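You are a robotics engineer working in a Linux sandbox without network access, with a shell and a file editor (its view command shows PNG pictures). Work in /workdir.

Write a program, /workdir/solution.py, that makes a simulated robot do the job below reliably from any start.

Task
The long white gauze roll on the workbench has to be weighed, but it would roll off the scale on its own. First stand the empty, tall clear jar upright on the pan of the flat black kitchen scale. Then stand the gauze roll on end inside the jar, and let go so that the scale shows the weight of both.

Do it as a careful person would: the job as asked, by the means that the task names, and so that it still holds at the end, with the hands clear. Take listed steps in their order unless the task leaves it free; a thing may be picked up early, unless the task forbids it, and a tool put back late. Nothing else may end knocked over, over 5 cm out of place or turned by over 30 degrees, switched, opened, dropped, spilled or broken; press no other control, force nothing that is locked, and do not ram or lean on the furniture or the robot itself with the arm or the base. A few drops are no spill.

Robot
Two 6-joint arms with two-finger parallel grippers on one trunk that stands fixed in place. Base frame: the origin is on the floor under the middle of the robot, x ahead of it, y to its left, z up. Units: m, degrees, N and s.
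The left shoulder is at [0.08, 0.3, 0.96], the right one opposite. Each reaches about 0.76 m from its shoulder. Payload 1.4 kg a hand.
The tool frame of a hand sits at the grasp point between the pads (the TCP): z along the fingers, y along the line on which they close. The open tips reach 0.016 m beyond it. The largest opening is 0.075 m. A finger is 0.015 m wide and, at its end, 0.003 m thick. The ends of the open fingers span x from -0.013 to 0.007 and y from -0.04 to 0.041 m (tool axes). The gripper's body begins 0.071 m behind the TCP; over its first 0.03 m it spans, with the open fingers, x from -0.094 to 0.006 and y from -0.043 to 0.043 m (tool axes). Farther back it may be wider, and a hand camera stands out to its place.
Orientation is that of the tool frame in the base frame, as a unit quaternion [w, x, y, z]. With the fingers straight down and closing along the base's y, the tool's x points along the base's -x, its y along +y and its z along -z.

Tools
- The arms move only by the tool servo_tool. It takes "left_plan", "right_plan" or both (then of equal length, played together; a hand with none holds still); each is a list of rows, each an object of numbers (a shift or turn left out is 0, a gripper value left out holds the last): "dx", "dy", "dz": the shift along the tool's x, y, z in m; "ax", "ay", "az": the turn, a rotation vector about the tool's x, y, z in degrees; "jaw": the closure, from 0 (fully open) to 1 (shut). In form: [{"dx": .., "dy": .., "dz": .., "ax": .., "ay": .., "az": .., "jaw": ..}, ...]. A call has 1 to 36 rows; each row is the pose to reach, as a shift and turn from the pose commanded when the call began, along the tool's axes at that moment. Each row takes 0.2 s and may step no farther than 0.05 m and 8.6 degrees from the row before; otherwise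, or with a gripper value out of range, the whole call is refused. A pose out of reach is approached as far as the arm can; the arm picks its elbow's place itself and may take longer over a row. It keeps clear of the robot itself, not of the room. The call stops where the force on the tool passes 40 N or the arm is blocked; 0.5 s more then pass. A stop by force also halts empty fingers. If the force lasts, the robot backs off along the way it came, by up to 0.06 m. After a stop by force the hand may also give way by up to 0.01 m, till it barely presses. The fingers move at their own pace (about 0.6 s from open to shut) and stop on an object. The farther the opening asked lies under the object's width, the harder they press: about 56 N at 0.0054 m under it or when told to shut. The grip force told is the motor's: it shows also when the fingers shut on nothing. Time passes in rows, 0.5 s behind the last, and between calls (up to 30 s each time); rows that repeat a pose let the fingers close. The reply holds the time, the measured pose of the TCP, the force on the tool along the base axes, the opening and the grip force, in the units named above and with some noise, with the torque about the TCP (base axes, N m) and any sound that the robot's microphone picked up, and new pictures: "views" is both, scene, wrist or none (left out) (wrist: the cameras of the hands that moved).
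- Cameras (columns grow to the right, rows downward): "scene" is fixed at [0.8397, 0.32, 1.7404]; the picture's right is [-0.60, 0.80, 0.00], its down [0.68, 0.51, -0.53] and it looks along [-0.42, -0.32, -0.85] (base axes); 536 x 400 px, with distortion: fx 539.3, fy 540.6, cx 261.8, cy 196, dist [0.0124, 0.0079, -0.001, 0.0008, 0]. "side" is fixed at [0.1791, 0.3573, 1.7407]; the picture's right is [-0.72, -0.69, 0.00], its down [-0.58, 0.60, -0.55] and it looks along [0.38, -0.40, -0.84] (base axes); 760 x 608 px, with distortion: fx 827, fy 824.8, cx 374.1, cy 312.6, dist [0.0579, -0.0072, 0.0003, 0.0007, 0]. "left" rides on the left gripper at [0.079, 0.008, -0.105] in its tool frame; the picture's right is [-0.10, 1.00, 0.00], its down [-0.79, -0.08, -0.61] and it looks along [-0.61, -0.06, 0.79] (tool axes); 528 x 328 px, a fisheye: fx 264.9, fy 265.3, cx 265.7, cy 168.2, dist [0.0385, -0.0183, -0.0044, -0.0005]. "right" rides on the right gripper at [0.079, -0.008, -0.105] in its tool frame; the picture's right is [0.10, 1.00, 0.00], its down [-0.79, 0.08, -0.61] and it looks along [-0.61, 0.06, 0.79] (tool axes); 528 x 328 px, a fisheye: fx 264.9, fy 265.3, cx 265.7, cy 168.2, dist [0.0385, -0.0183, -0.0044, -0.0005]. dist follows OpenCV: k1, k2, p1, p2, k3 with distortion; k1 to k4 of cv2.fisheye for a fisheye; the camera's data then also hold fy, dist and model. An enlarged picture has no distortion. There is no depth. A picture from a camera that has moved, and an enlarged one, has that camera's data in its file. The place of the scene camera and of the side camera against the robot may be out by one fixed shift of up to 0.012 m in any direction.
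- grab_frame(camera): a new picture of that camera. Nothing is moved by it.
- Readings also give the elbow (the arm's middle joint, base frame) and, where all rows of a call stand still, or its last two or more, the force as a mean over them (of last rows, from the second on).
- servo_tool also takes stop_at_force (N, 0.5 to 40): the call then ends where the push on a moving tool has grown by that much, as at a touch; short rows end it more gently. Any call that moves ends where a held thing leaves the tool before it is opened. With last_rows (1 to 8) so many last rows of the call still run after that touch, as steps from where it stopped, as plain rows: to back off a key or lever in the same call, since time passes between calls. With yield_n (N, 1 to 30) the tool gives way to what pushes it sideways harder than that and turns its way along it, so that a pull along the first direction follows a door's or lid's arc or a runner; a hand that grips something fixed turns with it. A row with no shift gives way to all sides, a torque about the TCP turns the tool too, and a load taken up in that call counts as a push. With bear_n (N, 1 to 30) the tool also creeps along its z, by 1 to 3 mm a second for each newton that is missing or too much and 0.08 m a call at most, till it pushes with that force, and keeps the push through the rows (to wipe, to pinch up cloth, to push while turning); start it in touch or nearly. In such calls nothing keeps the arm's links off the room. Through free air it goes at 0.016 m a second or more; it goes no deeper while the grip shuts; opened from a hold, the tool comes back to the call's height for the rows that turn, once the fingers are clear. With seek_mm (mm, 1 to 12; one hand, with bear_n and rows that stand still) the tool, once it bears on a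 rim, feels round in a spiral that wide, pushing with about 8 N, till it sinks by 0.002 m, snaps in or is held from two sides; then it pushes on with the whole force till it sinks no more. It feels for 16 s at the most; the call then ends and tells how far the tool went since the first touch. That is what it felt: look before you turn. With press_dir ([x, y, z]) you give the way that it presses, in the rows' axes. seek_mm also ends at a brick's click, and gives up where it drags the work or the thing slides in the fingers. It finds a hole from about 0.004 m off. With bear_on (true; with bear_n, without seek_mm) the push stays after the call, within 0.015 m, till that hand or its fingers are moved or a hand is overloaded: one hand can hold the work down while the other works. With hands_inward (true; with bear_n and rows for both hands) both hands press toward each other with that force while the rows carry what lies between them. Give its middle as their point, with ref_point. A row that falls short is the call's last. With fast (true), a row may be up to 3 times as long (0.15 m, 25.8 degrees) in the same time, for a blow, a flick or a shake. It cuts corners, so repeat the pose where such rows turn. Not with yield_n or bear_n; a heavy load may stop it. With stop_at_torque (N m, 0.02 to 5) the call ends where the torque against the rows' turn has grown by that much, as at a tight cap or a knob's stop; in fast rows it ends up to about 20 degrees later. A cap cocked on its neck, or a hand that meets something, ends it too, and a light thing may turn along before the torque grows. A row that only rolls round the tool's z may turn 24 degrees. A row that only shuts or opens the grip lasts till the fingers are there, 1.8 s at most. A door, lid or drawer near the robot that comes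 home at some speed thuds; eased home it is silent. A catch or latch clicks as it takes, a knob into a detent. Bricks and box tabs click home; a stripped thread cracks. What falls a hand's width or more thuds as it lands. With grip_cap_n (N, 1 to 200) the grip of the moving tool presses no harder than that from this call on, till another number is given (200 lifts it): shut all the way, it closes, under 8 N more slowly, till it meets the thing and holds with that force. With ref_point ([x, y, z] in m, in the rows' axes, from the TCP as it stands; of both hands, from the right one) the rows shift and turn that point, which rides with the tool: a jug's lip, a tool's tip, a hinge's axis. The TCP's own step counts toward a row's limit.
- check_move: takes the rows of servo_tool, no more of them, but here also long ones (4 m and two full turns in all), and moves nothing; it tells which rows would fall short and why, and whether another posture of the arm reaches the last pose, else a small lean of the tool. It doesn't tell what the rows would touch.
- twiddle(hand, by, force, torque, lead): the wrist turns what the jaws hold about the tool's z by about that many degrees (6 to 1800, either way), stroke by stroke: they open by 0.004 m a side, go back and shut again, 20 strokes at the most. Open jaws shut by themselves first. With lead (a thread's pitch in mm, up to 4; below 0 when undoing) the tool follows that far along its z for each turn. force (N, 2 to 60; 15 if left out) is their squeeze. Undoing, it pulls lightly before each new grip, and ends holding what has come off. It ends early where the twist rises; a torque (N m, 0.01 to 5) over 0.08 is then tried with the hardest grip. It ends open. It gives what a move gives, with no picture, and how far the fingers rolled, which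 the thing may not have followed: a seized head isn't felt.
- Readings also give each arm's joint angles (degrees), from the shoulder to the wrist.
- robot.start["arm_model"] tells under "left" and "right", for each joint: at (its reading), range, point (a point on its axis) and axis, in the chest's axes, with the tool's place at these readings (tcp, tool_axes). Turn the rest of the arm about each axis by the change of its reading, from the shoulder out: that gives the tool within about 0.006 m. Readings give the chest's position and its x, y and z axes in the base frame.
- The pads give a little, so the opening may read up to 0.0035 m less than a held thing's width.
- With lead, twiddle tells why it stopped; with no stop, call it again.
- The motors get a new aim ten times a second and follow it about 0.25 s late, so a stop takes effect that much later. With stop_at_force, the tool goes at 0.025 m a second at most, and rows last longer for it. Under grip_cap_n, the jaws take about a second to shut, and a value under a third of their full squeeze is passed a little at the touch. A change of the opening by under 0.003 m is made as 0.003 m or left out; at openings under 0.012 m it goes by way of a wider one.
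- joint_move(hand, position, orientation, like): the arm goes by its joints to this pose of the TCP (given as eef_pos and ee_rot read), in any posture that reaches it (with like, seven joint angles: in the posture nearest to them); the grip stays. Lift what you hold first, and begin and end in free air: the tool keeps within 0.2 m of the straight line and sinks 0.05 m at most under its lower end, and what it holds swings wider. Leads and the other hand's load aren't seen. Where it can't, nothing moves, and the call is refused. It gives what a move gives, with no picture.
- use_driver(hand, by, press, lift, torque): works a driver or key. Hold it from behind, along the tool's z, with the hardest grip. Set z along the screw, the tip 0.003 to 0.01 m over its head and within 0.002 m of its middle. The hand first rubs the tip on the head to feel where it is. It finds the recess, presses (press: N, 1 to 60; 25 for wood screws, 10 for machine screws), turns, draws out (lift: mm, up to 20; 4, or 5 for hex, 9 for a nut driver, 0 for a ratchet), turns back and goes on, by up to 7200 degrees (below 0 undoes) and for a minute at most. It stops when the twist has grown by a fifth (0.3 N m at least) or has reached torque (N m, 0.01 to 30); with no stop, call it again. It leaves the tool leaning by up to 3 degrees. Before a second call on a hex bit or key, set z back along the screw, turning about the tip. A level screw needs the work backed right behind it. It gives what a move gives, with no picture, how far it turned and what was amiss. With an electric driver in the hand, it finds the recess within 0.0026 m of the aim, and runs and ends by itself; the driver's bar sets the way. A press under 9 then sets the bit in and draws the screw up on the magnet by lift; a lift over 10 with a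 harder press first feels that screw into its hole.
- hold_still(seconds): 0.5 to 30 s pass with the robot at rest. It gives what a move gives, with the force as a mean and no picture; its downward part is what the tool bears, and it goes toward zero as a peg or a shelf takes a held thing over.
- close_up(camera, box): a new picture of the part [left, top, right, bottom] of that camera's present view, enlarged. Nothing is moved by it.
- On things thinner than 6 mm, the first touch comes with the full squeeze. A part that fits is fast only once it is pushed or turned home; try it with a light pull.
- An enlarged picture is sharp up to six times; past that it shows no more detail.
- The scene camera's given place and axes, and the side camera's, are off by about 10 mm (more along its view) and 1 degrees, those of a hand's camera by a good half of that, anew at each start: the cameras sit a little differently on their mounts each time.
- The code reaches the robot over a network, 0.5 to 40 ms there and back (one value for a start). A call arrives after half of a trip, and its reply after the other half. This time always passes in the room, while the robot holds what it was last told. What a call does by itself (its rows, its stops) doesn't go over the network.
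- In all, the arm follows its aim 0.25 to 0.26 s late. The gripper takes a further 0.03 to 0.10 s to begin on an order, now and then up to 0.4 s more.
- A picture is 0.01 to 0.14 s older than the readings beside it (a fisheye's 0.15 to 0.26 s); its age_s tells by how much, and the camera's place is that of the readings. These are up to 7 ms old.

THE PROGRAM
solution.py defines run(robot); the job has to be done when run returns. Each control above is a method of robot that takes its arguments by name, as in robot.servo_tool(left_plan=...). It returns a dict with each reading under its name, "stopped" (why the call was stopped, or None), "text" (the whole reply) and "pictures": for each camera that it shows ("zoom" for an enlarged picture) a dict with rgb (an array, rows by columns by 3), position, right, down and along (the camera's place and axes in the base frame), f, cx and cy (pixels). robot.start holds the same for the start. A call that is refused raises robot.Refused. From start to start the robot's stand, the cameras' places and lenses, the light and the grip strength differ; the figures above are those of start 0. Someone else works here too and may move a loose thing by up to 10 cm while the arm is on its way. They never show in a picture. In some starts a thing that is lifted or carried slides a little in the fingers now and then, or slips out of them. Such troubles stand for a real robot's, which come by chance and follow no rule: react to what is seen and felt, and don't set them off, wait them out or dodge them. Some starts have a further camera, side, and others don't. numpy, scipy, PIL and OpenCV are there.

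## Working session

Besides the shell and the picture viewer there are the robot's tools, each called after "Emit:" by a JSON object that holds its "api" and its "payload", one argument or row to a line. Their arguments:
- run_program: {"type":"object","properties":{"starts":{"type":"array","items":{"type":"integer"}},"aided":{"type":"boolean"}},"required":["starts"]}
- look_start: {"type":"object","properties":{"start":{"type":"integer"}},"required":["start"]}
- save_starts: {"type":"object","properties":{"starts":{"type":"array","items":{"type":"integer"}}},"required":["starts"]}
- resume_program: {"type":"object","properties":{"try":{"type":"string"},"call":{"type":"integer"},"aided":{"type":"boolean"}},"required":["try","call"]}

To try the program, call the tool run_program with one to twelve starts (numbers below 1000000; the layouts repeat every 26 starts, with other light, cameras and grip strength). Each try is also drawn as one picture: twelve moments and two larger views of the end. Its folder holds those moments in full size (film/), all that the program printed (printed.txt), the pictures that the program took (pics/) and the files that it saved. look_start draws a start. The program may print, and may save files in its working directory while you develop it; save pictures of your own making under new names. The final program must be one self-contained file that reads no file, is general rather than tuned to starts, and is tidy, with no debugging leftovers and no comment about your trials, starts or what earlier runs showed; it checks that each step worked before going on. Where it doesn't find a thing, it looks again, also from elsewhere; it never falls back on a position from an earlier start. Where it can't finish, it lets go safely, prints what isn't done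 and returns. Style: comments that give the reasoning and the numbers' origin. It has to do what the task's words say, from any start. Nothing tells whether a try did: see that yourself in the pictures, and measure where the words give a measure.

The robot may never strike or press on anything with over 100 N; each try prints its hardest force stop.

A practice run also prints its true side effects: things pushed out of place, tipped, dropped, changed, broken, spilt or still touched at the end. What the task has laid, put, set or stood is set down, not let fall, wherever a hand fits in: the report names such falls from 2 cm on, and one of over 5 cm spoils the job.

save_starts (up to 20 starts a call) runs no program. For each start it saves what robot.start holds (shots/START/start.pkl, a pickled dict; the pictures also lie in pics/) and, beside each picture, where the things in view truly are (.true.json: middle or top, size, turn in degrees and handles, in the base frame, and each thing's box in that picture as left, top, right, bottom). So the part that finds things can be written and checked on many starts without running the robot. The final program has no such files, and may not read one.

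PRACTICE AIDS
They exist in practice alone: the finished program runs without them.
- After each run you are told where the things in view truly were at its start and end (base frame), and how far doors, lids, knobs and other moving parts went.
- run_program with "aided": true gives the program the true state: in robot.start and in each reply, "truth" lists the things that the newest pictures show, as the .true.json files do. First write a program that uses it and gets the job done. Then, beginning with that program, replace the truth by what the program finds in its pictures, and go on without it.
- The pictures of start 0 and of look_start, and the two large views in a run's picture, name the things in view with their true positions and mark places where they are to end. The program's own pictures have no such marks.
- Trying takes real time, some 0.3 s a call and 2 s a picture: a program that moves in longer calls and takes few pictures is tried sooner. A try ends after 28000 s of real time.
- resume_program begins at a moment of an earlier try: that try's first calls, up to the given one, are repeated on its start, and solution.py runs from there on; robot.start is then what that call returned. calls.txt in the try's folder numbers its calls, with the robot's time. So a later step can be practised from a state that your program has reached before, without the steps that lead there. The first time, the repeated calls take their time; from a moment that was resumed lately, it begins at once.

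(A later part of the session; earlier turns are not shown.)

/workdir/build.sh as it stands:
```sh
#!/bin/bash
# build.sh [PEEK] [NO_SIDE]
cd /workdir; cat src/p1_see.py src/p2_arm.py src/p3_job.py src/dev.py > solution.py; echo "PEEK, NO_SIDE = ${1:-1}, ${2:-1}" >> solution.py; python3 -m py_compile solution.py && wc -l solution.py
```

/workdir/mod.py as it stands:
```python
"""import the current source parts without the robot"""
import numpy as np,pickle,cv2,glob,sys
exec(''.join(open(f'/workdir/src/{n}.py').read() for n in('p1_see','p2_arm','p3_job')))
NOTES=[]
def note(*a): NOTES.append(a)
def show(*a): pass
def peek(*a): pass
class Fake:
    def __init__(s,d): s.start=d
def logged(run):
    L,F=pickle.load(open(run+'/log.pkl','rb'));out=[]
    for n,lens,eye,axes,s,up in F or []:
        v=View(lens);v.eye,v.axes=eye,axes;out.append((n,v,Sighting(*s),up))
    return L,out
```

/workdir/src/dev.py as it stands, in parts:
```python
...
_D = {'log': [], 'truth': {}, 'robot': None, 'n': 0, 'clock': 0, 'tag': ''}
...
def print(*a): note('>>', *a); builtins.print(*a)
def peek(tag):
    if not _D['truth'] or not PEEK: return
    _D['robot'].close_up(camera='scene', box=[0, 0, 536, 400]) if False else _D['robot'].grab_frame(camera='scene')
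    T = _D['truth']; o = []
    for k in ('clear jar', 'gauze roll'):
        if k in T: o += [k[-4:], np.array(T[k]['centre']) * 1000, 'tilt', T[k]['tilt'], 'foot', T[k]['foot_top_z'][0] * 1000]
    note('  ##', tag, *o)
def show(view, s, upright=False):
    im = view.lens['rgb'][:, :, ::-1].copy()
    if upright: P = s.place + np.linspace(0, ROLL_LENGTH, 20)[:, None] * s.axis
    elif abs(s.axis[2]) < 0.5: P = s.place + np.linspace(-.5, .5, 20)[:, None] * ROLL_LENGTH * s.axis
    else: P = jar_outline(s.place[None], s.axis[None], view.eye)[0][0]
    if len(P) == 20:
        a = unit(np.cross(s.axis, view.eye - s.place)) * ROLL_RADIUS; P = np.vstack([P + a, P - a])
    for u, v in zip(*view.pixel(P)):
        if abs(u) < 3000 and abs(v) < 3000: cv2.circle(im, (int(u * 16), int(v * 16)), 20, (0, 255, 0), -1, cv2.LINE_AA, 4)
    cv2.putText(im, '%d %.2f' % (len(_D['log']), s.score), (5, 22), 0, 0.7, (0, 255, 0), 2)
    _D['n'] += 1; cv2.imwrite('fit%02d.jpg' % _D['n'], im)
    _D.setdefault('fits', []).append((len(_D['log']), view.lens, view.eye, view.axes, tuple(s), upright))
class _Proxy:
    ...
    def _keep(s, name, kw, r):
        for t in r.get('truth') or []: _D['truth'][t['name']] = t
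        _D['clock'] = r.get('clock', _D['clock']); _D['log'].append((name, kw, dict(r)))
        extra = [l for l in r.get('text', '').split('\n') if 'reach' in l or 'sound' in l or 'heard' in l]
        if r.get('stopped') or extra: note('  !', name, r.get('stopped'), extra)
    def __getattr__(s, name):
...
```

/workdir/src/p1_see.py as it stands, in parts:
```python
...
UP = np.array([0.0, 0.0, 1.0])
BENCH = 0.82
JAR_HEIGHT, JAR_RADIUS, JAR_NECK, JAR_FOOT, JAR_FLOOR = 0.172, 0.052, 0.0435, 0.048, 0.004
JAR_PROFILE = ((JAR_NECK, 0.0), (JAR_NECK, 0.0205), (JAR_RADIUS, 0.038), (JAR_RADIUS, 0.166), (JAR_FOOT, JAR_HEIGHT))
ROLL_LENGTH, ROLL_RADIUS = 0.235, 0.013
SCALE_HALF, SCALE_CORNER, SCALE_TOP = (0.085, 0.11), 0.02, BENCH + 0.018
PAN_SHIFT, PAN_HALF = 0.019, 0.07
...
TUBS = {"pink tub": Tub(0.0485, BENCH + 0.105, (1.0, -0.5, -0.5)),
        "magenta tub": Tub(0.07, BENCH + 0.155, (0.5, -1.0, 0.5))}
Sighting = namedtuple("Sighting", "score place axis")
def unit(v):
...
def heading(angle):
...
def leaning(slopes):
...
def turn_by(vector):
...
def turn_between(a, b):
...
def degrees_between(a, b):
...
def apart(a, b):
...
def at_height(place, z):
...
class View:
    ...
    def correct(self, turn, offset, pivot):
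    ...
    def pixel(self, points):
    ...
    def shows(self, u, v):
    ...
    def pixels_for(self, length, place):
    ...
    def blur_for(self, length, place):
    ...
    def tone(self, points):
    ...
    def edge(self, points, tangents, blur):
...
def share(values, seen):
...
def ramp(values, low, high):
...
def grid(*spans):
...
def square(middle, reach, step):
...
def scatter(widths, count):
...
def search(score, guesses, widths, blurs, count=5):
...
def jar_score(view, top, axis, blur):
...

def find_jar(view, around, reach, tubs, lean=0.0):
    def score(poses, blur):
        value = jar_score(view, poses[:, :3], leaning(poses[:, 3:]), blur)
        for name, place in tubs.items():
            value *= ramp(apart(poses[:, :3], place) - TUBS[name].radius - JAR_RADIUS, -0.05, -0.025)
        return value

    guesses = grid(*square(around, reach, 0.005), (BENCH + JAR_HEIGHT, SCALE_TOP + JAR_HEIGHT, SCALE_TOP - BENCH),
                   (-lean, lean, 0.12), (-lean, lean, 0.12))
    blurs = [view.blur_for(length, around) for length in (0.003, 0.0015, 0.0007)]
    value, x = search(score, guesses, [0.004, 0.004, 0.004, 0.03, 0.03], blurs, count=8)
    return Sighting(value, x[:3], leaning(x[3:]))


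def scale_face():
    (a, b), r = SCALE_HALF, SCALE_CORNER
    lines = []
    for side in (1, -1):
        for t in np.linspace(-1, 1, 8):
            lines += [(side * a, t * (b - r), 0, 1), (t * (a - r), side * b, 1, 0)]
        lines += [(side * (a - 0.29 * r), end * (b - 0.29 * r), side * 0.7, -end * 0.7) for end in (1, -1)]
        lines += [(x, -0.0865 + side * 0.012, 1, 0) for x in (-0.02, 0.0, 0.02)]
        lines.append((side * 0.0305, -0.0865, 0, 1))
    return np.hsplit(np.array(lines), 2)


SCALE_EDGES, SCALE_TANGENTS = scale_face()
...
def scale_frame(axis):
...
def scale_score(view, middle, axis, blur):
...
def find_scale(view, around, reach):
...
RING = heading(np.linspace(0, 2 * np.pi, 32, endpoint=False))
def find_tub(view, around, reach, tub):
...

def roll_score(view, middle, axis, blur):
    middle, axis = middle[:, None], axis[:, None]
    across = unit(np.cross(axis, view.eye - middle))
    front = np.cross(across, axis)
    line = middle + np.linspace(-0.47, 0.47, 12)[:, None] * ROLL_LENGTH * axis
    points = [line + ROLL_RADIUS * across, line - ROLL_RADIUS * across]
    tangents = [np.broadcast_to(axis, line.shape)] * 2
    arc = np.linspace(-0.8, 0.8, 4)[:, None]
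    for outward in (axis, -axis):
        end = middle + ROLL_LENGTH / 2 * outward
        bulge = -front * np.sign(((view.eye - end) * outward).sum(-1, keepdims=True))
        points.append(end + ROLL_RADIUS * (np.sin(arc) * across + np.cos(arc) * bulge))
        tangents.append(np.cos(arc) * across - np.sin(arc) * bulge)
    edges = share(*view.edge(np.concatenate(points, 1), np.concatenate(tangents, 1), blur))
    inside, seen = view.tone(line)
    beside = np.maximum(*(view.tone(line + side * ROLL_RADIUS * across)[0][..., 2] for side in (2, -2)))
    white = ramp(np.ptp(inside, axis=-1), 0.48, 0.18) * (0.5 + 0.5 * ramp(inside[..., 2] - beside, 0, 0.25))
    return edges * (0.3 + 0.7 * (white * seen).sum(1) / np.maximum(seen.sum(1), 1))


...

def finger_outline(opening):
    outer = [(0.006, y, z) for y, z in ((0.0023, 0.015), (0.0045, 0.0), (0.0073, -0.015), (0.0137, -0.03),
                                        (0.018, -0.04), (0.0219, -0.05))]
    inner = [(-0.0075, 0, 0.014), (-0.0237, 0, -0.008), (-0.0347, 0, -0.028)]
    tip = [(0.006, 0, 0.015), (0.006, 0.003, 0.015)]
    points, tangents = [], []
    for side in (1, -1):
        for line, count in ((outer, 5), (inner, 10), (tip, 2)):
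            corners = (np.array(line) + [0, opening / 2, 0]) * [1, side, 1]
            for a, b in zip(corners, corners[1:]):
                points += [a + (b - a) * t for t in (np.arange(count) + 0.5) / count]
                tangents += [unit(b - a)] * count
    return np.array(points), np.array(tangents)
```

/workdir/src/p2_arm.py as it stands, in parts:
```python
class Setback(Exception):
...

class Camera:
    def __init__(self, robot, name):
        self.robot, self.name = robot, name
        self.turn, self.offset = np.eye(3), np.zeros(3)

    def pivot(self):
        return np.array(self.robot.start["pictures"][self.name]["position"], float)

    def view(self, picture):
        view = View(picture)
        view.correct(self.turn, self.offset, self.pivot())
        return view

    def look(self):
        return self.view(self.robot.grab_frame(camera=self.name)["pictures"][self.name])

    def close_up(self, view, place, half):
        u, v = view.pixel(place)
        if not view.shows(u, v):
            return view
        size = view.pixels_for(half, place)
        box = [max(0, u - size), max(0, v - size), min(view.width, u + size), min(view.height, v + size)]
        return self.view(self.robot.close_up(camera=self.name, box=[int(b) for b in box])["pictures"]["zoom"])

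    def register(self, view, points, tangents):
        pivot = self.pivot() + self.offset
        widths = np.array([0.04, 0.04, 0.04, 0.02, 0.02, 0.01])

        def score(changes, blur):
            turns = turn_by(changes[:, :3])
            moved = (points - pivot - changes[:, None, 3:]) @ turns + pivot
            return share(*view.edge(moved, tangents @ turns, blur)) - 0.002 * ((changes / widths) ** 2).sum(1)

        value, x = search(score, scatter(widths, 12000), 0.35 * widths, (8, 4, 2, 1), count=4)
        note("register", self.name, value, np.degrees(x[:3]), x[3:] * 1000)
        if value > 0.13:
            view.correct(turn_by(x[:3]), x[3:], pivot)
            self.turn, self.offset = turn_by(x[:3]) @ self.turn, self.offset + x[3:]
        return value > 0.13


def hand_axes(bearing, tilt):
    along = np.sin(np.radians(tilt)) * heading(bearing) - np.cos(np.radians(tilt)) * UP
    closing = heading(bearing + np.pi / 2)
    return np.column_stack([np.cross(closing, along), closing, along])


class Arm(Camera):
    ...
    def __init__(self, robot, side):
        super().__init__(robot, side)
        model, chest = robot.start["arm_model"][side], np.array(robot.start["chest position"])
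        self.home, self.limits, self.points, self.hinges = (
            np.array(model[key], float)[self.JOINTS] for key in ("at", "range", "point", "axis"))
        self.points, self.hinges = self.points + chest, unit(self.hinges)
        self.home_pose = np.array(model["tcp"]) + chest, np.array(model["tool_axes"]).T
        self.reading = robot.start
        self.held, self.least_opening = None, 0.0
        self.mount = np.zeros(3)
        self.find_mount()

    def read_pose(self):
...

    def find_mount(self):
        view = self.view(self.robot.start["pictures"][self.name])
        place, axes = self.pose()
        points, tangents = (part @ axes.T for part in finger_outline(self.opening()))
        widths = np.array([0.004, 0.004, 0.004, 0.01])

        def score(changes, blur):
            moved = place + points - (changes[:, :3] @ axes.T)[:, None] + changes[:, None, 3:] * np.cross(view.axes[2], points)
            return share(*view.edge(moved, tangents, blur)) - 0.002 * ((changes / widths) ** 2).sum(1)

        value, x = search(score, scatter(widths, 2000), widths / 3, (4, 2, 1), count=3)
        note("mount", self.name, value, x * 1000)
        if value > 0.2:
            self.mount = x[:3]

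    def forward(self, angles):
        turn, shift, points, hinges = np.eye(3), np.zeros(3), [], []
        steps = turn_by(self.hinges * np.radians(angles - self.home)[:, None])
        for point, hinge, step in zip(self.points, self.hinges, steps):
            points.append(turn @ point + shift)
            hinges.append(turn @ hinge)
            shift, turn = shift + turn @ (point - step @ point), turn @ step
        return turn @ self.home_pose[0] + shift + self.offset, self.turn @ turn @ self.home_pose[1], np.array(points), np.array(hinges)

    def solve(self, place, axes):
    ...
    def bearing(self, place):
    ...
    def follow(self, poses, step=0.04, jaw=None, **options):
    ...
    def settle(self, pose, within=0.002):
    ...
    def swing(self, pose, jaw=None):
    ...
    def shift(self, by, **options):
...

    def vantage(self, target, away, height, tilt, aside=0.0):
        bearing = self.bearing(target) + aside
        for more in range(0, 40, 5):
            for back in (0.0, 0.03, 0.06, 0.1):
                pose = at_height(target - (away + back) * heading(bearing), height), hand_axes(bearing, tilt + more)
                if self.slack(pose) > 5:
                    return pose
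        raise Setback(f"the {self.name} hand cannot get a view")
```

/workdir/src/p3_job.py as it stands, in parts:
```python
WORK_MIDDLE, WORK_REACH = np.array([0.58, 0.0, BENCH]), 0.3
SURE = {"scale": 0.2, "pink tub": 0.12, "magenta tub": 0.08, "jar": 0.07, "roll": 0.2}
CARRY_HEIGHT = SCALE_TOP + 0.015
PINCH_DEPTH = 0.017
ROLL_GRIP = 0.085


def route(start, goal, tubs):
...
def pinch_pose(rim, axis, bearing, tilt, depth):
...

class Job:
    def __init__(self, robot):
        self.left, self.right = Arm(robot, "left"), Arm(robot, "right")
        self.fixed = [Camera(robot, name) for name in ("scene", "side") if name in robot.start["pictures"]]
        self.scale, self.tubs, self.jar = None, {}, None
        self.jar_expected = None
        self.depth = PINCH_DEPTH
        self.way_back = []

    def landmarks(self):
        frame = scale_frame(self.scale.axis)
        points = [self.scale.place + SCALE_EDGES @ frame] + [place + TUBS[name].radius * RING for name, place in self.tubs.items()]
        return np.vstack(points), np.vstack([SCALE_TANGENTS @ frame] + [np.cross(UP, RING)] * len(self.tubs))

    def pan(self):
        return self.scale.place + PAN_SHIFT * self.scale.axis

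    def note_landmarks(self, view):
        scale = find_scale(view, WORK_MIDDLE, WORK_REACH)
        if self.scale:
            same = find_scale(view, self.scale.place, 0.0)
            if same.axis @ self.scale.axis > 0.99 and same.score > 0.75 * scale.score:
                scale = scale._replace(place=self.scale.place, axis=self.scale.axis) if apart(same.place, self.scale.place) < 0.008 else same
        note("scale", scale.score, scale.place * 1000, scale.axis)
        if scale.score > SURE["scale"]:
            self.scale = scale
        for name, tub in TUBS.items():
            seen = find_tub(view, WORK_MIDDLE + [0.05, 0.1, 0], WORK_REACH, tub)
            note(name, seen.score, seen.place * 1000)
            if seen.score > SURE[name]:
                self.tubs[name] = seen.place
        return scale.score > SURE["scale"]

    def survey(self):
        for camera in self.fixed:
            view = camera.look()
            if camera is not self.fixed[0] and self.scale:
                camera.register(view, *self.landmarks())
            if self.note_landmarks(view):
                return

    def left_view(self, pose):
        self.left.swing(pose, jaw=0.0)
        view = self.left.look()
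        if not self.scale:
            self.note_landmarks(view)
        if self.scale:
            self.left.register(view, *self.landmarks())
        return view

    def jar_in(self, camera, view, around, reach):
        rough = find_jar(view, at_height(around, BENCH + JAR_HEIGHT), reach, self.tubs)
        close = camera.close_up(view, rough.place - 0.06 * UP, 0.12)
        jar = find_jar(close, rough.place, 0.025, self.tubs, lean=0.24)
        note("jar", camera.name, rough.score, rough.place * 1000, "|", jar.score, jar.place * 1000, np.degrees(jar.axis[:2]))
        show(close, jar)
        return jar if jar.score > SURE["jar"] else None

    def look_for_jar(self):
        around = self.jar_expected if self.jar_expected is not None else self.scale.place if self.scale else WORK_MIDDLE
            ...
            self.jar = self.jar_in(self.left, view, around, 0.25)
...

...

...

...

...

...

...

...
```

```bash
cd /workdir && python3 - <<'E'
import re
s=open('src/p1_see.py').read()
a=s.index('def find_jar(');b=s.index('def scale_face')
s=s[:a]+'''def find_jar(views, around, reach, tubs, lean=0.0, favour=0.0):
    def fits(poses, blur):
        return [jar_score(view, poses[:, :3], leaning(poses[:, 3:]), view.blur_for(blur, around)) for view in views]

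    def score(poses, blur):
        value = sum(fits(poses, blur)) * (1 + favour * ramp(apart(poses[:, :3], around), 0.05, 0.02))
        for name, place in tubs.items():
            value *= ramp(apart(poses[:, :3], place) - TUBS[name].radius - JAR_RADIUS, -0.05, -0.025)
        return value

    guesses = grid(*square(around, reach, 0.005), (BENCH + JAR_HEIGHT, SCALE_TOP + JAR_HEIGHT, SCALE_TOP - BENCH),
                   (-lean, lean, 0.12), (-lean, lean, 0.12))
    blurs = (0.003, 0.0015, 0.0007) if len(views) == 1 else (0.003, 0.0015)
    _, x = search(score, guesses, [0.004, 0.004, 0.004, 0.03, 0.03], blurs, count=8)
    note("   jar views", [f[0] for f in fits(x[None], blurs[-1])])
    return Sighting(np.max(fits(x[None], blurs[-1])), x[:3], leaning(x[3:]))


'''+s[b:]
a=s.index('def roll_score(');b=s.index('def finger_outline')
s=s[:a]+'''def roll_score(view, middle, axis, blur, lying):
    middle, axis = middle[:, None], axis[:, None]
    across = unit(np.cross(axis, view.eye - middle))
    front = np.cross(across, axis)
    line = middle + np.linspace(-0.48, 0.48, 12)[:, None] * ROLL_LENGTH * axis
    one = np.ones((12, 1))
    points, tangents = [line + ROLL_RADIUS * across, line - ROLL_RADIUS * across], [axis * one] * 2
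    normals = [across * one, -across * one]
    arc = np.linspace(-0.8, 0.8, 5)[:, None]
    for outward in (axis, -axis):
        end = middle + ROLL_LENGTH / 2 * outward
        bulge = -front * np.sign(((view.eye - end) * outward).sum(-1, keepdims=True))
        points.append(end + ROLL_RADIUS * (np.sin(arc) * across + np.cos(arc) * bulge))
        tangents.append(np.cos(arc) * across - np.sin(arc) * bulge)
        normals.append(1.5 * outward * np.ones_like(arc))
    points, tangents, normals = (np.concatenate(part, 1) for part in (points, tangents, normals))
    edges, seen = view.edge(points, tangents, blur)
    depth = max(0.004, 1.5 * blur / view.pixels_for(1.0, middle[0, 0]))
    inside, outside = view.tone(points - depth * normals)[0], view.tone(points + depth * normals)[0]
    white = ramp(np.ptp(inside, axis=-1), 0.5, 0.25) * ramp(inside[..., 2], 3.8, 4.3)
    if lying:
        white *= 0.4 + 0.6 * np.maximum(ramp(inside[..., 2] - outside[..., 2], 0, 0.25),
                                        ramp(np.ptp(outside, axis=-1) - np.ptp(inside, axis=-1), 0.1, 0.3))
    return share(edges * (0.2 + 0.8 * white), seen)


def find_lying_roll(view, around, reach, loose):
    def axis(poses):
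        return unit(heading(poses[..., 3]) + poses[..., 4:] * UP)

    def score(poses, blur):
        unlikely = ((poses[:, 2] - BENCH - ROLL_RADIUS) / 0.03) ** 2 + (poses[:, 4] / 0.15) ** 2
        return roll_score(view, poses[:, :3], axis(poses), view.blur_for(blur, around), lying=True) - 0.02 * unlikely

    guesses = grid(*square(around, reach, 0.01), BENCH + ROLL_RADIUS, (0, 3.13, 0.07), 0.0)
    free = 1.0 if loose else 1e-3
    value, x = search(score, guesses, [0.008, 0.008, 0.008 * free, 0.04, 0.04 * free], (0.004, 0.002, 0.001), count=6)
    return Sighting(value, x[:3], axis(x))


def find_upright_roll(views, foot, axis, widths):
    def pose(changes):
        direction = leaning(axis[:2] / axis[2] + changes[..., 3:])
        return foot + ROLL_LENGTH / 2 * axis + changes[..., :3], direction

    def fits(changes, blur):
        return [roll_score(view, *pose(changes), view.blur_for(blur, foot), lying=False) for view in views]

    def score(changes, blur):
        return sum(fits(changes, blur)) - 0.003 * ((changes / widths) ** 2).sum(1)

    _, x = search(score, scatter(widths, 15000), np.array(widths) / 3, (0.004, 0.002, 0.0012))
    middle, direction = pose(x)
    note("   roll views", [f[0] for f in fits(x[None], 0.0012)])
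    return Sighting(np.max(fits(x[None], 0.0012)), middle - ROLL_LENGTH / 2 * direction, direction)


'''+s[b:]
s=s.replace('ROLL_LENGTH, ROLL_RADIUS = 0.235, 0.013','ROLL_LENGTH, ROLL_RADIUS = 0.235, 0.0128')
open('src/p1_see.py','w').write(s)

s=open('src/p2_arm.py').read()
a=s.index('class Camera:');b=s.index('def hand_axes')
s=s[:a]+'''class Camera:
    def __init__(self, robot, name):
        self.robot, self.name = robot, name
        self.turn, self.offset = np.eye(3), np.zeros(3)
        self.latest = None

    def pivot(self):
        return np.array(self.robot.start["pictures"][self.name]["position"], float)

    def view(self, picture):
        view = View(picture)
        view.correct(self.turn, self.offset, self.pivot())
        return view

    def look(self):
        self.latest = self.view(self.robot.grab_frame(camera=self.name)["pictures"][self.name])
        return self.latest

    def close_up(self, place, half):
        whole = self.latest
        u, v = whole.pixel(place)
        if not whole.shows(u, v):
            return self.look()
        size = whole.pixels_for(half, place)
        box = [max(0, u - size), max(0, v - size), min(whole.width, u + size), min(whole.height, v + size)]
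        return self.view(self.robot.close_up(camera=self.name, box=[int(b) for b in box])["pictures"]["zoom"])

    def register(self, points, tangents):
        view, pivot = self.latest, self.pivot() + self.offset
        widths = np.array([0.04, 0.04, 0.04, 0.02, 0.02, 0.01])

        def score(changes, blur):
            turns = turn_by(changes[:, :3])
            moved = (points - pivot - changes[:, None, 3:]) @ turns + pivot
            return share(*view.edge(moved, tangents @ turns, blur)) - 0.002 * ((changes / widths) ** 2).sum(1)

        value, x = search(score, scatter(widths, 12000), 0.35 * widths, (8, 4, 2, 1), count=4)
        note("register", self.name, value, np.degrees(x[:3]), x[3:] * 1000)
        if value > SURE["landmarks"]:
            view.correct(turn_by(x[:3]), x[3:], pivot)
            self.turn, self.offset = turn_by(x[:3]) @ self.turn, self.offset + x[3:]


'''+s[b:]
a=s.index('    def find_mount(');b=s.index('    def forward')
s=s[:a]+'''    def find_mount(self, picture):
        view, (place, axes) = View(picture), self.read_pose()
        view.correct(axes.T, -place, place)
        self.finger_views.append(view)
        points, tangents = finger_outline(self.opening())
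        widths = np.array([0.005, 0.004, 0.005, 0.01])

        def score(changes, blur):
            moved = points - changes[:, None, :3] + changes[:, None, 3:] * np.cross(view.axes[2], points)
            fit = np.mean([share(*each.edge(moved, tangents, blur)) for each in self.finger_views], 0)
            return fit - 0.002 * ((changes / widths) ** 2).sum(1)

        value, x = search(score, scatter(widths, 3000), widths / 3, (4, 2, 1), count=3)
        note("mount", self.name, value, x * 1000)
        if value > SURE["fingers"]:
            self.mount = x[:3]

'''+s[b:]
s=s.replace('''        self.mount = np.zeros(3)
        self.find_mount()
''','''        self.mount, self.finger_views = np.zeros(3), []
        self.find_mount(robot.start["pictures"][side])
''')
s=s.replace('''    def vantage(self''','''    def in_the_way(self, pose, eye, target):
        tcp, _, points, _ = self.forward(self.solve(*pose))
        chain = np.vstack([points[2:] + self.offset, tcp])
        body = np.linspace(chain[:-1], chain[1:], 6).reshape(-1, 3)
        return ramp(np.linalg.norm(np.cross(body - target, unit(eye - target)), axis=1).min(), 0.16, 0.06)

    def vantage(self''')
open('src/p2_arm.py','w').write(s)

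s=open('src/p3_job.py').read()
s=s.replace('''SURE = {"scale": 0.2, "pink tub": 0.12, "magenta tub": 0.08, "jar": 0.07, "roll": 0.2}
CARRY_HEIGHT = SCALE_TOP + 0.015''','''SURE = {"scale": 0.2, "pink tub": 0.12, "magenta tub": 0.08, "landmarks": 0.13, "fingers": 0.18, "jar": 0.07,
        "roll": 0.18, "roll near": 0.1, "roll upright": 0.1}
CARRY_HEIGHT = SCALE_TOP + 0.017''')
a=s.index('class Job:')
s=s[:a]+'''class Job:
    def __init__(self, robot):
        self.robot = robot
        self.left, self.right = Arm(robot, "left"), Arm(robot, "right")
        self.fixed = [Camera(robot, name) for name in ("scene", "side") if name in robot.start["pictures"]]
        self.scale, self.tubs, self.jar, self.jar_expected = None, {}, None, None
        self.depth = PINCH_DEPTH
        self.jar_placed = self.roll_lifted = False
        self.way_back = []

    def landmarks(self):
        frame = scale_frame(self.scale.axis)
        rims = [place + TUBS[name].radius * RING for name, place in self.tubs.items()]
        return (np.vstack([self.scale.place + SCALE_EDGES @ frame] + rims),
                np.vstack([SCALE_TANGENTS @ frame] + [np.cross(UP, RING)] * len(rims)))

    def pan(self):
        return self.scale.place + PAN_SHIFT * self.scale.axis

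    def note_landmarks(self, view):
        scale = find_scale(view, WORK_MIDDLE, WORK_REACH)
        note("scale", scale.score, scale.place * 1000, scale.axis)
        if self.scale:
            before = scale_score(view, self.scale.place[None], self.scale.axis[None], view.blur_for(0.0015, WORK_MIDDLE))
            scale = self.scale._replace(score=scale.score) if before > 0.7 * scale.score else scale
        if scale.score > SURE["scale"]:
            self.scale = scale
        for name, tub in TUBS.items():
            seen = find_tub(view, WORK_MIDDLE + [0.05, 0.1, 0], WORK_REACH, tub)
            note(name, seen.score, seen.place * 1000)
            if seen.score > SURE[name] and (name not in self.tubs or apart(seen.place, self.tubs[name]) > 0.005):
                self.tubs[name] = seen.place
        return scale.score > SURE["scale"]

    def survey(self):
        found = False
        for camera in self.fixed:
            first = camera.latest is None
            camera.look()
            if first and self.scale:
                camera.register(*self.landmarks())
            found = found or self.note_landmarks(camera.latest)

    def left_look(self):
        self.left.look()
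        if not self.scale:
            self.note_landmarks(self.left.latest)
        if self.scale:
            self.left.register(*self.landmarks())

    def sight_jar(self, cameras, reach):
        around = at_height(self.jar_expected, BENCH + JAR_HEIGHT)
        rough = find_jar([camera.latest for camera in cameras], around, reach, self.tubs, favour=0.2)
        views = [camera.close_up(rough.place - 0.06 * UP, 0.12) for camera in cameras]
        jar = find_jar(views, rough.place, 0.02, self.tubs, lean=0.24)
        note("jar", rough.score, rough.place * 1000, "|", jar.score, jar.place * 1000, np.degrees(jar.axis[:2]))
        for view in views: show(view, jar)
        if jar.score > SURE["jar"]:
            self.jar, self.jar_expected = jar, jar.place
        return jar.score > SURE["jar"]

    def watch_jar(self):
        self.survey()
        self.left_look()
        return self.sight_jar([self.left] + self.fixed, 0.22)

    def look_for_jar(self):
        arm = self.left
        if self.jar_expected is None:
            self.jar_expected = find_jar([camera.latest for camera in self.fixed], WORK_MIDDLE + [0, 0.1, 0.17], 0.25, self.tubs).place
        rim = at_height(self.jar_expected, BENCH + JAR_HEIGHT)
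        near = [arm.vantage(rim, 0.15, 1.13, 25, aside) for aside in (-0.3, 0.0, -0.6)]
        near.sort(key=lambda pose: arm.in_the_way(pose, self.fixed[0].latest.eye, rim))
        note("in the way", [arm.in_the_way(pose, self.fixed[0].latest.eye, rim) for pose in near])
        middle = self.scale.place if self.scale else WORK_MIDDLE
        for pose in near[:2] + [arm.vantage(middle, 0.3, 1.1, 25, aside) for aside in (0.0, -0.4)]:
            arm.swing(pose, jaw=0.0)
            if self.watch_jar() and self.scale:
                return
            self.jar_expected = rim if pose is near[0] else middle
        raise Setback("the jar is not to be seen" if self.scale else "the scale is not to be seen")

    def jar_on_pan(self):
        off = scale_frame(self.scale.axis) @ (self.jar.place - JAR_HEIGHT * self.jar.axis - self.pan())
        note("jar off pan", off * 1000, degrees_between(self.jar.axis, UP))
        allowed = PAN_HALF - JAR_FOOT + (0.008 if self.jar_placed else 0.0)
        self.jar_placed = np.abs(off).max() < allowed and degrees_between(self.jar.axis, UP) < 7
        return self.jar_placed

    def plan_pinch(self):
        arm, rim = self.left, self.jar.place
        axis = self.jar.axis if degrees_between(self.jar.axis, UP) > 4 else UP
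        carried = CARRY_HEIGHT + JAR_HEIGHT
        path = route(at_height(rim, carried), at_height(self.pan(), carried), self.tubs)
        best = None
        for tilt in range(48, 76, 3):
            for aside in np.radians([8, 0, 16]):
                pick = pinch_pose(rim, axis, arm.bearing(rim) + aside, tilt, self.depth)
                carry = [pinch_pose(place, UP, arm.bearing(place) + aside, tilt, self.depth) for place in path]
                slack = arm.slack(carry[-1], pick, carry[0], carry[6])
                if best is None or slack > best[0]:
                    best = slack, pick, carry, tilt
            if best[0] > 15:
                break
        note("plan", best[0], best[3])
        if best[0] < 0:
            raise Setback("the jar or the pan is out of reach")
        return best[1:3]

    def pick_jar(self):
        arm = self.left
        for _ in range(3):
            expected = self.jar.place
            arm.swing(arm.vantage(expected, 0.05, expected[2] + 0.06, 40), jaw=0.0)
            self.survey()
            self.left_look()
            if not self.sight_jar([arm], 0.12):
                raise Setback("the jar is no longer where it was")
            if apart(self.jar.place, expected) < 0.025:
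                break
        (place, axes), carry = self.plan_pinch()
        over = place + 0.03 * UP - 0.015 * axes[:, 2], axes
        arm.swing(over, jaw=0.4)
        arm.settle(over, within=0.005)
        arm.follow([(place, axes)], step=0.012)
        arm.settle((place, axes))
        opening = arm.grip(1.0)
        note("pinch", opening * 1000)
        peek("pinched")
        if not 0.0025 < opening < 0.009:
            self.depth += 0.004 if opening < 0.009 else -0.005
            raise Setback("the pinch on the jar's rim is not sound")
        arm.held, arm.least_opening = "jar", 0.001
        return carry

    def carry_jar(self, carry):
        arm = self.left
        arm.follow(carry[:1], step=0.012)
        arm.settle(carry[0], within=0.004)
        peek("lifted")
        for pose in carry[1:]:
            self.jar_expected = pose[0] - JAR_NECK * pose[1][:, 1]
            arm.follow([pose], step=0.012)
            trace("leg", (arm.pose()[0] - pose[0])[2] * 1000)
        arm.settle(carry[-1], within=0.003)
        peek("carried")

    def lower_jar(self):
        arm = self.left
        rest = SCALE_TOP + JAR_HEIGHT
        for _ in range(8):
            before = arm.pose()[0][2]
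            stopped = arm.shift(-(max(before - rest, 0) + 0.015) * UP, step=0.004, stop_at_force=6)
            after = arm.pose()[0][2]
            note("lower", (before - rest) * 1000, (after - rest) * 1000, bool(stopped))
            if stopped and before - after < 0.003 and after < rest + 0.01:
                return

    def move_jar(self):
        arm = self.left
        try:
            self.carry_jar(self.pick_jar())
        finally:
            if arm.held:
                self.lower_jar()
                peek("lowered")
            arm.grip(min(0.5, 1 - arm.opening() / 0.075))
            arm.shift(0.04 * UP - 0.04 * arm.pose()[1][:, 2], step=0.015)

    def look_for_roll(self):
        for camera in self.fixed:
            roll = find_lying_roll(camera.latest, WORK_MIDDLE + [0, -0.15, 0], WORK_REACH, loose=False)
            note("roll", camera.name, roll.score, roll.place * 1000, roll.axis)
            if roll.score > SURE["roll"]:
                return roll
        for aside in (-0.15, -0.35, 0.0):
            around = WORK_MIDDLE + [0, aside, 0]
            self.right.swing(self.right.vantage(around, 0.18, 1.08, 20), jaw=0.0)
            roll = find_lying_roll(self.right.look(), around, 0.25, loose=True)
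            note("roll", "right", roll.score, roll.place * 1000, roll.axis)
            if roll.score > SURE["roll"]:
                return roll
        raise Setback("the roll is not to be seen")

    def across_roll(self, place, axis, lean):
        down = unit(axis[2] * axis - UP)
        out = np.cross(axis, down)
        along = np.cos(lean) * down + np.sin(lean) * out * np.sign(out @ heading(self.right.bearing(place)))
        return np.column_stack([axis, np.cross(along, axis), along])

    def roll_grip(self, roll, toward):
        axis = roll.axis * np.sign(roll.axis @ toward)
        place = roll.place - ROLL_GRIP * axis
        for lean in np.radians(range(0, 41, 3)):
            axes = self.across_roll(place, axis, lean)
            grip = place - (0.004 + 0.02 * np.sin(lean)) * axes[:, 2], axes
            if self.right.slack(grip, (grip[0] + 0.02 * UP, axes)) > 12:
                return grip
        return None

    def stand_up_path(self, grip):
        place, axis = grip[0] + 0.04 * UP, grip[1][:, 0]
        axes = self.across_roll(place, axis, np.radians(30))
        tip = place + ROLL_BELOW * axis
        end = at_height(tip - 0.08 * axis, tip[2])
        turn = Rotation.from_matrix(hand_axes(self.right.bearing(end), 90) @ axes.T).as_rotvec()
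        steps = [(t, turn_by(t * turn) @ axes) for t in np.linspace(0, 1, 11)]
        return [(tip + t * (end - tip) - ROLL_BELOW * turned[:, 0], turned) for t, turned in steps]

    def choose_grip(self, roll):
        options = []
        for toward in (roll.axis, -roll.axis):
            grip = self.roll_grip(roll, toward)
            slack = self.right.slack(*self.stand_up_path(grip)[::2]) if grip else -np.inf
            note("grip", slack)
            if slack > 0:
                options.append((min(slack, 5) + 50 * min(apart(grip[0], self.jar.place), 0.3), grip))
        if not options:
            raise Setback("the roll is out of reach")
        return max(options, key=lambda option: option[0])[1]

    def over_roll(self, grip, height):
        place, axes = grip
        inward = -heading(self.right.bearing(place))
        for pull in (0.0, 0.02, 0.04, 0.06, 0.09):
            pose = place + height * UP + pull * inward, axes
            if self.right.slack(pose) > 5:
                break
        return pose

    def pick_roll(self):
        arm = self.right
        roll = self.look_for_roll()
        grip, height = self.choose_grip(roll), 0.09
        for _ in range(5):
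            arm.swing(self.over_roll(grip, height), jaw=0.3)
            view = arm.look()
            seen = find_lying_roll(view, roll.place, 0.12, loose=True)
            note("roll near", height, seen.score, seen.place * 1000, seen.axis)
            show(view, seen)
            if seen.score < SURE["roll near"]:
                raise Setback("the roll is no longer where it was")
            moved = apart(seen.place, roll.place) > 0.04 or abs(seen.axis @ roll.axis) < 0.97
            roll = seen
            grip = self.choose_grip(roll) if moved else self.roll_grip(roll, grip[1][:, 0])
            if not grip:
                raise Setback("the roll is out of reach")
            if not moved and height < 0.09:
                break
            height = 0.09 if moved else 0.045
        place, axes = grip
        arm.follow([(place - 0.025 * axes[:, 2], axes), (place - 0.008 * axes[:, 2], axes)], step=0.01)
        arm.follow([grip], step=0.004, stop_at_force=8)
        note("at roll", (arm.pose()[0] - place) * 1000)
        opening = arm.grip(1.0)
        note("roll grip", opening * 1000)
        peek("gripped")
        if not 0.02 < opening < 0.03:
            raise Setback("the fingers missed the roll")
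        arm.held, arm.least_opening = "roll", 0.012
        return grip

    def raise_roll(self, grip):
        arm = self.right
        self.roll_lifted, self.way_back = True, [grip]
        path = self.stand_up_path(grip)
        lift = [(grip[0] + 0.02 * UP, grip[1]), path[0]]
        arm.follow(lift, step=0.012)
        arm.settle(path[0], within=0.006)
        peek("rlift")
        place, axes = path[-1]
        for poses in (path, [(at_height(place, self.jar.place[2] + 0.04 + ROLL_BELOW), axes)]):
            arm.follow(poses, step=0.025)
            self.way_back += poses
        peek("rup")

    def sight_upright_roll(self, foot, axis, widths):
        views = [camera.close_up(foot + 0.09 * axis, 0.15) for camera in [self.left] + self.fixed]
        roll = find_upright_roll(views, foot, axis, widths)
        note("upright roll", roll.score, roll.place * 1000, np.degrees(roll.axis[:2]), (roll.place - foot) * 1000)
        for view in views: show(view, roll, True)
        return roll if roll.score > SURE["roll upright"] else None

    def insert_roll(self):
        arm = self.right
        foot, axis = np.array([ROLL_BELOW, 0, 0.005]), np.array([-1.0, 0, 0])

        def holding_at(place):
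            upright = hand_axes(arm.bearing(place), 90)
            upright = turn_between(upright @ axis, UP) @ upright
            for slant in np.radians(range(0, 25, 2)):
                axes = turn_by(-slant * upright[:, 1]) @ upright
                if arm.slack((place - axes @ foot, axes)) > 15:
                    break
            return place - axes @ foot, axes

        if not (self.watch_jar() and self.jar_on_pan()):
            raise Setback("the jar is no longer on the pan")
        mouth = self.jar.place + 0.025 * UP
        target = mouth + 0.015 * UP + 0.08 * unit((arm.pose()[0] - mouth) * [1, 1, 0])
        for look in range(5):
            pose = holding_at(target)
            arm.follow([pose], step=0.025)
            arm.settle(pose, within=0.004)
            place, axes = arm.pose()
            roll = self.sight_upright_roll(place + axes @ foot, axes @ axis, [0.015, 0.015, 0.012, 0.06, 0.06])
            peek("hover")
            if not roll:
                raise Setback("the roll is not to be seen over the jar")
            foot, axis = (roll.place - place) @ axes, roll.axis @ axes
            if look and apart(roll.place, mouth) < 0.012:
                break
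            target = mouth
        floor = at_height(self.jar.place, SCALE_TOP + JAR_FLOOR)
        descent = [holding_at(place) for place in np.linspace(mouth, floor + 0.02 * UP, 8)]
        self.way_back += descent[:1]
        arm.follow(descent, step=0.02)
        arm.settle(descent[-1], within=0.004)
        peek("rdown0")
        arm.follow([holding_at(floor - 0.003 * UP)], step=0.005)
        peek("rdown")

    def move_roll(self):
        arm = self.right
        arm.offset = self.left.offset * [1, 1, 0]
        try:
            self.raise_roll(self.pick_roll())
            self.insert_roll()
        except Setback:
            if arm.held:
                arm.follow(self.way_back[::-1], step=0.02)
                arm.settle(self.way_back[0], within=0.004)
            raise
        finally:
            arm.grip(0.2)
            arm.shift(-0.05 * arm.pose()[1][:, 2], step=0.015)
            if arm.pose()[0][2] > BENCH + 0.15:
                arm.shift(0.03 * UP - 0.07 * arm.pose()[1][:, 2])
            arm.swing(self.right_rest)

    def roll_in_jar(self):
        floor = at_height(self.jar.place, SCALE_TOP + JAR_FLOOR)
        roll = self.sight_upright_roll(floor, UP, [0.015, 0.015, 0.004, 0.15, 0.15])
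        return roll and apart(roll.place + JAR_HEIGHT * roll.axis / roll.axis[2], self.jar.place) < JAR_NECK

    def work(self):
        self.survey()
        for arm in (self.left, self.right):
            arm.follow([(at_height(arm.pose()[0] - [0.03, 0, 0], 1.02), hand_axes(0.0, 20))])
            arm.find_mount(self.robot.grab_frame(camera=arm.name)["pictures"][arm.name])
        self.right_rest = self.right.pose()
        for _ in range(10):
            try:
                self.look_for_jar()
                if not self.jar_on_pan():
                    self.move_jar()
                elif self.roll_lifted and self.roll_in_jar():
                    print("done")
                    return
                else:
                    self.move_roll()
            except Setback as setback:
                print("Setback:", setback)


def run(robot):
    Job(robot).work()
'''
s=s.replace('ROLL_GRIP = 0.085\n','ROLL_GRIP = 0.085\nROLL_BELOW = ROLL_GRIP + ROLL_LENGTH / 2\n')
open('src/p3_job.py','w').write(s)
s=open('src/dev.py').read()
s=s.replace("def show(view","def trace(tag, v): _D.setdefault('tr', []).append(v)\ndef show(view")
s=s.replace("    note('  ##', tag, *o)","    note('  ##', tag, *o, _D.pop('tr', ''))")
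s=s.replace("if r.get('stopped') or extra: note","if (r.get('stopped') and 'stop_at_force' not in kw) or extra: note")
open('src/dev.py','w').write(s)
E
sed -i 's/^def peek(\*a): pass/def peek(*a): pass\ndef trace(*a): pass/' mod.py
cat > t_r.py <<'E'
from mod import *
L,F=logged('runs/008_start1')
for n,v,s,up in F:
    if not up and abs(s.axis[2])<0.5:
        r=find_lying_roll(v,s.place,0.12,True);print(n,round(r.score,2),(r.place*1000).round(),r.axis.round(2))
E
python3 t_r.py; ./build.sh
```

```text
47 0.22 [ 390. -325.  829.] [-0.77  0.64 -0.01]
49 0.14 [ 539. -270.  831.] [-0.3   0.95  0.  ]
59 0.15 [ 541. -220.  825.] [-0.25  0.97 -0.02]
61 0.14 [ 533. -205.  833.] [-0.28  0.96  0.01]
71 0.14 [ 539. -222.  826.] [-0.26  0.96  0.02]
73 0.14 [ 536. -207.  831.] [-0.28  0.96  0.02]
1044 solution.py
```

Emit:
{"api": "run_program", "payload": {
  "starts": [13,4,34],
  "aided": true
}}

```text
start 13: the program ran to its end; ended at 288 s after 259 calls; force stops 0; side effects: none; picture: runs/009_start13/film.png
truly, at the start (base frame, m): clear jar middle [0.537, 0.262, 0.906], turned -139.0 degrees; kitchen scale pan top [0.57, 0.086, 0.838], turned 141.0 degrees; gauze roll middle [0.522, -0.132, 0.833], turned -71.0 degrees; steel comb middle [0.47, -0.155, 0.823], turned -104.0 degrees; pink tub middle [0.473, 0.175, 0.872], turned -139.0 degrees; red spatula middle [0.475, 0.173, 0.874], turned -138.0 degrees; tape roll middle [0.367, -0.068, 0.845], turned -109.0 degrees; alcohol bottle middle [0.299, -0.078, 0.894], turned -174.0 degrees; dryer nozzle middle [0.412, 0.049, 0.849], turned -102.0 degrees; thin flex middle [0.342, 0.009, 0.812]; kitchen scale tare button middle [0.593, 0.202, 0.839], slid to -0.0 (shut 0.0, open 0.002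); black transformer middle [0.456, 0.111, 0.662], turned -129.0 degrees; kitchen scale middle [0.582, 0.1, 0.829], turned 141.0 degrees; black flex middle [0.743, -0.257, 0.853]; mauve rag middle [0.749, -0.323, 0.827], its own corners [[0.651, -0.269, 0.824], [0.705, -0.426, 0.821], [0.843, -0.349, 0.824], [0.8, -0.234, 0.823]], 81% lying open; old receipt middle [0.661, -0.055, 0.82], its own corners [[0.593, -0.023, 0.82], [0.611, -0.111, 0.82], [0.729, -0.087, 0.82], [0.711, 0.001, 0.82]], 100% lying open
truly, at the end (base frame, m): clear jar middle [0.573, 0.081, 0.924], turned -160.0 degrees; kitchen scale pan top [0.57, 0.086, 0.838], turned 141.0 degrees; gauze roll middle [0.69, 0.098, 0.851], turned -88.0 degrees; steel comb middle [0.455, -0.162, 0.823], turned -90.0 degrees; red spatula middle [0.475, 0.173, 0.874], turned -138.0 degrees; pink tub middle [0.473, 0.175, 0.872], turned -139.0 degrees; alcohol bottle middle [0.299, -0.078, 0.894], turned -174.0 degrees; tape roll middle [0.366, -0.067, 0.845], turned -108.0 degrees; dryer nozzle middle [0.412, 0.049, 0.849], turned -102.0 degrees; thin flex middle [0.342, 0.01, 0.812]; kitchen scale tare button middle [0.593, 0.202, 0.839], slid to -0.0 (shut 0.0, open 0.002); kitchen scale middle [0.582, 0.1, 0.829], turned 141.0 degrees; black flex middle [0.736, -0.256, 0.851]; magenta tub middle [0.697, 0.275, 0.898], turned -129.0 degrees; mauve rag middle [0.748, -0.323, 0.827], its own corners [[0.65, -0.27, 0.824], [0.705, -0.426, 0.821], [0.843, -0.349, 0.824], [0.8, -0.233, 0.824]], 82% lying open; old receipt middle [0.661, -0.055, 0.82], its own corners [[0.593, -0.023, 0.82], [0.611, -0.111, 0.82], [0.729, -0.087, 0.82], [0.711, 0.001, 0.82]], 100% lying open
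truly, parts that move: kitchen scale tare button slides from 0 (shut) to 2 (open) mm: -0 at the start, -0 to -0 on the way, -0 at the end
Setback: the roll slipped out of the fingers
Setback: the roll is out of reach
Setback: the fingers missed the roll
Setback: the roll slipped out of the fingers
Setback: the fingers missed the roll
Setback: the roll is out of reach
Setback: the roll is out of reach

start 4: the program ran to its end; ended at 135 s after 132 calls; force stops 0; side effects: none; picture: runs/009_start4/film.png
truly, at the start (base frame, m): clear jar middle [0.596, 0.112, 0.906], turned -149.0 degrees; kitchen scale pan top [0.598, -0.067, 0.838], turned 131.0 degrees; gauze roll middle [0.512, -0.273, 0.833], turned -81.0 degrees; steel comb middle [0.456, -0.286, 0.823], turned -114.0 degrees; tape roll middle [0.371, -0.183, 0.845], turned -119.0 degrees; alcohol bottle middle [0.302, -0.181, 0.894], turned 176.0 degrees; thin flex middle [0.359, -0.102, 0.812]; dryer nozzle middle [0.435, -0.076, 0.849], turned -112.0 degrees; old receipt middle [0.662, -0.222, 0.82], its own corners [[0.601, -0.178, 0.82], [0.603, -0.268, 0.82], [0.723, -0.266, 0.82], [0.721, -0.176, 0.82]], 100% lying open; pink tub middle [0.517, 0.038, 0.872], turned -149.0 degrees; red spatula middle [0.519, 0.035, 0.874], turned -149.0 degrees; kitchen scale middle [0.611, -0.055, 0.829], turned 131.0 degrees; black flex middle [0.707, -0.435, 0.853]; pin brush middle [0.722, -0.341, 0.836], turned -74.0 degrees; kitchen scale tare button middle [0.64, 0.043, 0.839], slid to -0.0 (shut 0.0, open 0.002); mauve rag middle [0.701, -0.501, 0.827], its own corners [[0.615, -0.431, 0.824], [0.64, -0.595, 0.821], [0.79, -0.543, 0.824], [0.768, -0.423, 0.823]], 81% lying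 open
truly, at the end (base frame, m): clear jar middle [0.633, -0.093, 0.924], turned 175.0 degrees; kitchen scale pan top [0.598, -0.067, 0.838], turned 131.0 degrees; gauze roll middle [0.642, -0.076, 0.96], turned 91.0 degrees; alcohol bottle middle [0.302, -0.181, 0.894], turned 176.0 degrees; tape roll middle [0.371, -0.183, 0.845], turned -119.0 degrees; steel comb middle [0.455, -0.287, 0.823], turned -112.0 degrees; thin flex middle [0.359, -0.102, 0.812]; red spatula middle [0.519, 0.035, 0.874], turned -149.0 degrees; dryer nozzle middle [0.435, -0.076, 0.849], turned -112.0 degrees; kitchen scale middle [0.612, -0.055, 0.829], turned 131.0 degrees; pink tub middle [0.517, 0.038, 0.872], turned -149.0 degrees; kitchen scale tare button middle [0.64, 0.042, 0.839], slid to -0.0 (shut 0.0, open 0.002); magenta tub middle [0.755, 0.097, 0.898], turned -139.0 degrees; spare lead plug middle [0.743, -0.098, 0.834], turned -78.0 degrees; old receipt middle [0.662, -0.222, 0.82], its own corners [[0.601, -0.178, 0.82], [0.603, -0.268, 0.82], [0.723, -0.266, 0.82], [0.721, -0.176, 0.82]], 100% lying open; amber drops bottle middle [0.776, -0.312, 0.852], turned -139.0 degrees
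truly, parts that move: kitchen scale tare button slides from 0 (shut) to 2 (open) mm: -0 at the start, -0 to -0 on the way, -0 at the end
Setback: the pinch on the jar's rim is not sound
Setback: the jar is no longer where it was
Setback: the left hand cannot get a view
Setback: the left hand cannot get a view
Setback: the left hand cannot get a view
Setback: the left hand cannot get a view
Setback: the left hand cannot get a view
Setback: the left hand cannot get a view

start 34: the program ran to its end; ended at 135 s after 125 calls; force stops 0; side effects: none; picture: runs/009_start34/film.png
truly, at the start (base frame, m): clear jar middle [0.597, 0.148, 0.906], turned -144.0 degrees; kitchen scale pan top [0.613, -0.03, 0.838], turned 136.0 degrees; gauze roll middle [0.543, -0.241, 0.833], turned -77.0 degrees; steel comb middle [0.488, -0.259, 0.823], turned -109.0 degrees; tape roll middle [0.395, -0.162, 0.845], turned -115.0 degrees; alcohol bottle middle [0.327, -0.166, 0.894], turned -179.0 degrees; thin flex middle [0.377, -0.083, 0.812]; dryer nozzle middle [0.451, -0.051, 0.849], turned -108.0 degrees; pink tub middle [0.524, 0.069, 0.872], turned -144.0 degrees; red spatula middle [0.526, 0.067, 0.874], turned -144.0 degrees; old receipt middle [0.689, -0.179, 0.82], its own corners [[0.625, -0.14, 0.82], [0.633, -0.229, 0.82], [0.753, -0.218, 0.82], [0.744, -0.128, 0.82]], 100% lying open; kitchen scale tare button middle [0.646, 0.083, 0.839], slid to -0.0 (shut 0.0, open 0.002); black flex middle [0.75, -0.388, 0.853]; kitchen scale middle [0.625, -0.017, 0.829], turned 136.0 degrees; pin brush middle [0.757, -0.293, 0.836], turned -69.0 degrees; black transformer middle [0.501, 0.007, 0.662], turned -134.0 degrees
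truly, at the end (base frame, m): clear jar middle [0.597, 0.148, 0.906], turned -144.0 degrees; kitchen scale pan top [0.613, -0.03, 0.838], turned 136.0 degrees; gauze roll middle [0.543, -0.241, 0.833], turned -77.0 degrees; alcohol bottle middle [0.327, -0.166, 0.894], turned -179.0 degrees; tape roll middle [0.395, -0.162, 0.845], turned -115.0 degrees; steel comb middle [0.488, -0.259, 0.823], turned -109.0 degrees; red spatula middle [0.526, 0.067, 0.874], turned -144.0 degrees; pink tub middle [0.524, 0.069, 0.872], turned -144.0 degrees; thin flex middle [0.377, -0.083, 0.812]; dryer nozzle middle [0.451, -0.051, 0.849], turned -108.0 degrees; kitchen scale tare button middle [0.646, 0.083, 0.839], slid to -0.0 (shut 0.0, open 0.002); magenta tub middle [0.757, 0.146, 0.898], turned -134.0 degrees; kitchen scale middle [0.625, -0.017, 0.829], turned 136.0 degrees; old receipt middle [0.689, -0.179, 0.82], its own corners [[0.625, -0.14, 0.82], [0.633, -0.229, 0.82], [0.753, -0.218, 0.82], [0.744, -0.128, 0.82]], 100% lying open; black flex middle [0.75, -0.388, 0.853]; spare lead plug middle [0.759, -0.049, 0.834], turned -73.0 degrees
truly, parts that move: kitchen scale tare button slides from 0 (shut) to 2 (open) mm: -0 at the start, -0 to -0 on the way, -0 at the end
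Setback: the jar is not to be seen
Setback: the jar or the pan is out of reach
Setback: the jar or the pan is out of reach
Setback: the jar or the pan is out of reach
Setback: the jar or the pan is out of reach
Setback: the jar or the pan is out of reach
Setback: the jar or the pan is out of reach
Setback: the jar or the pan is out of reach
Setback: the jar or the pan is out of reach
Setback: the jar or the pan is out of reach
```

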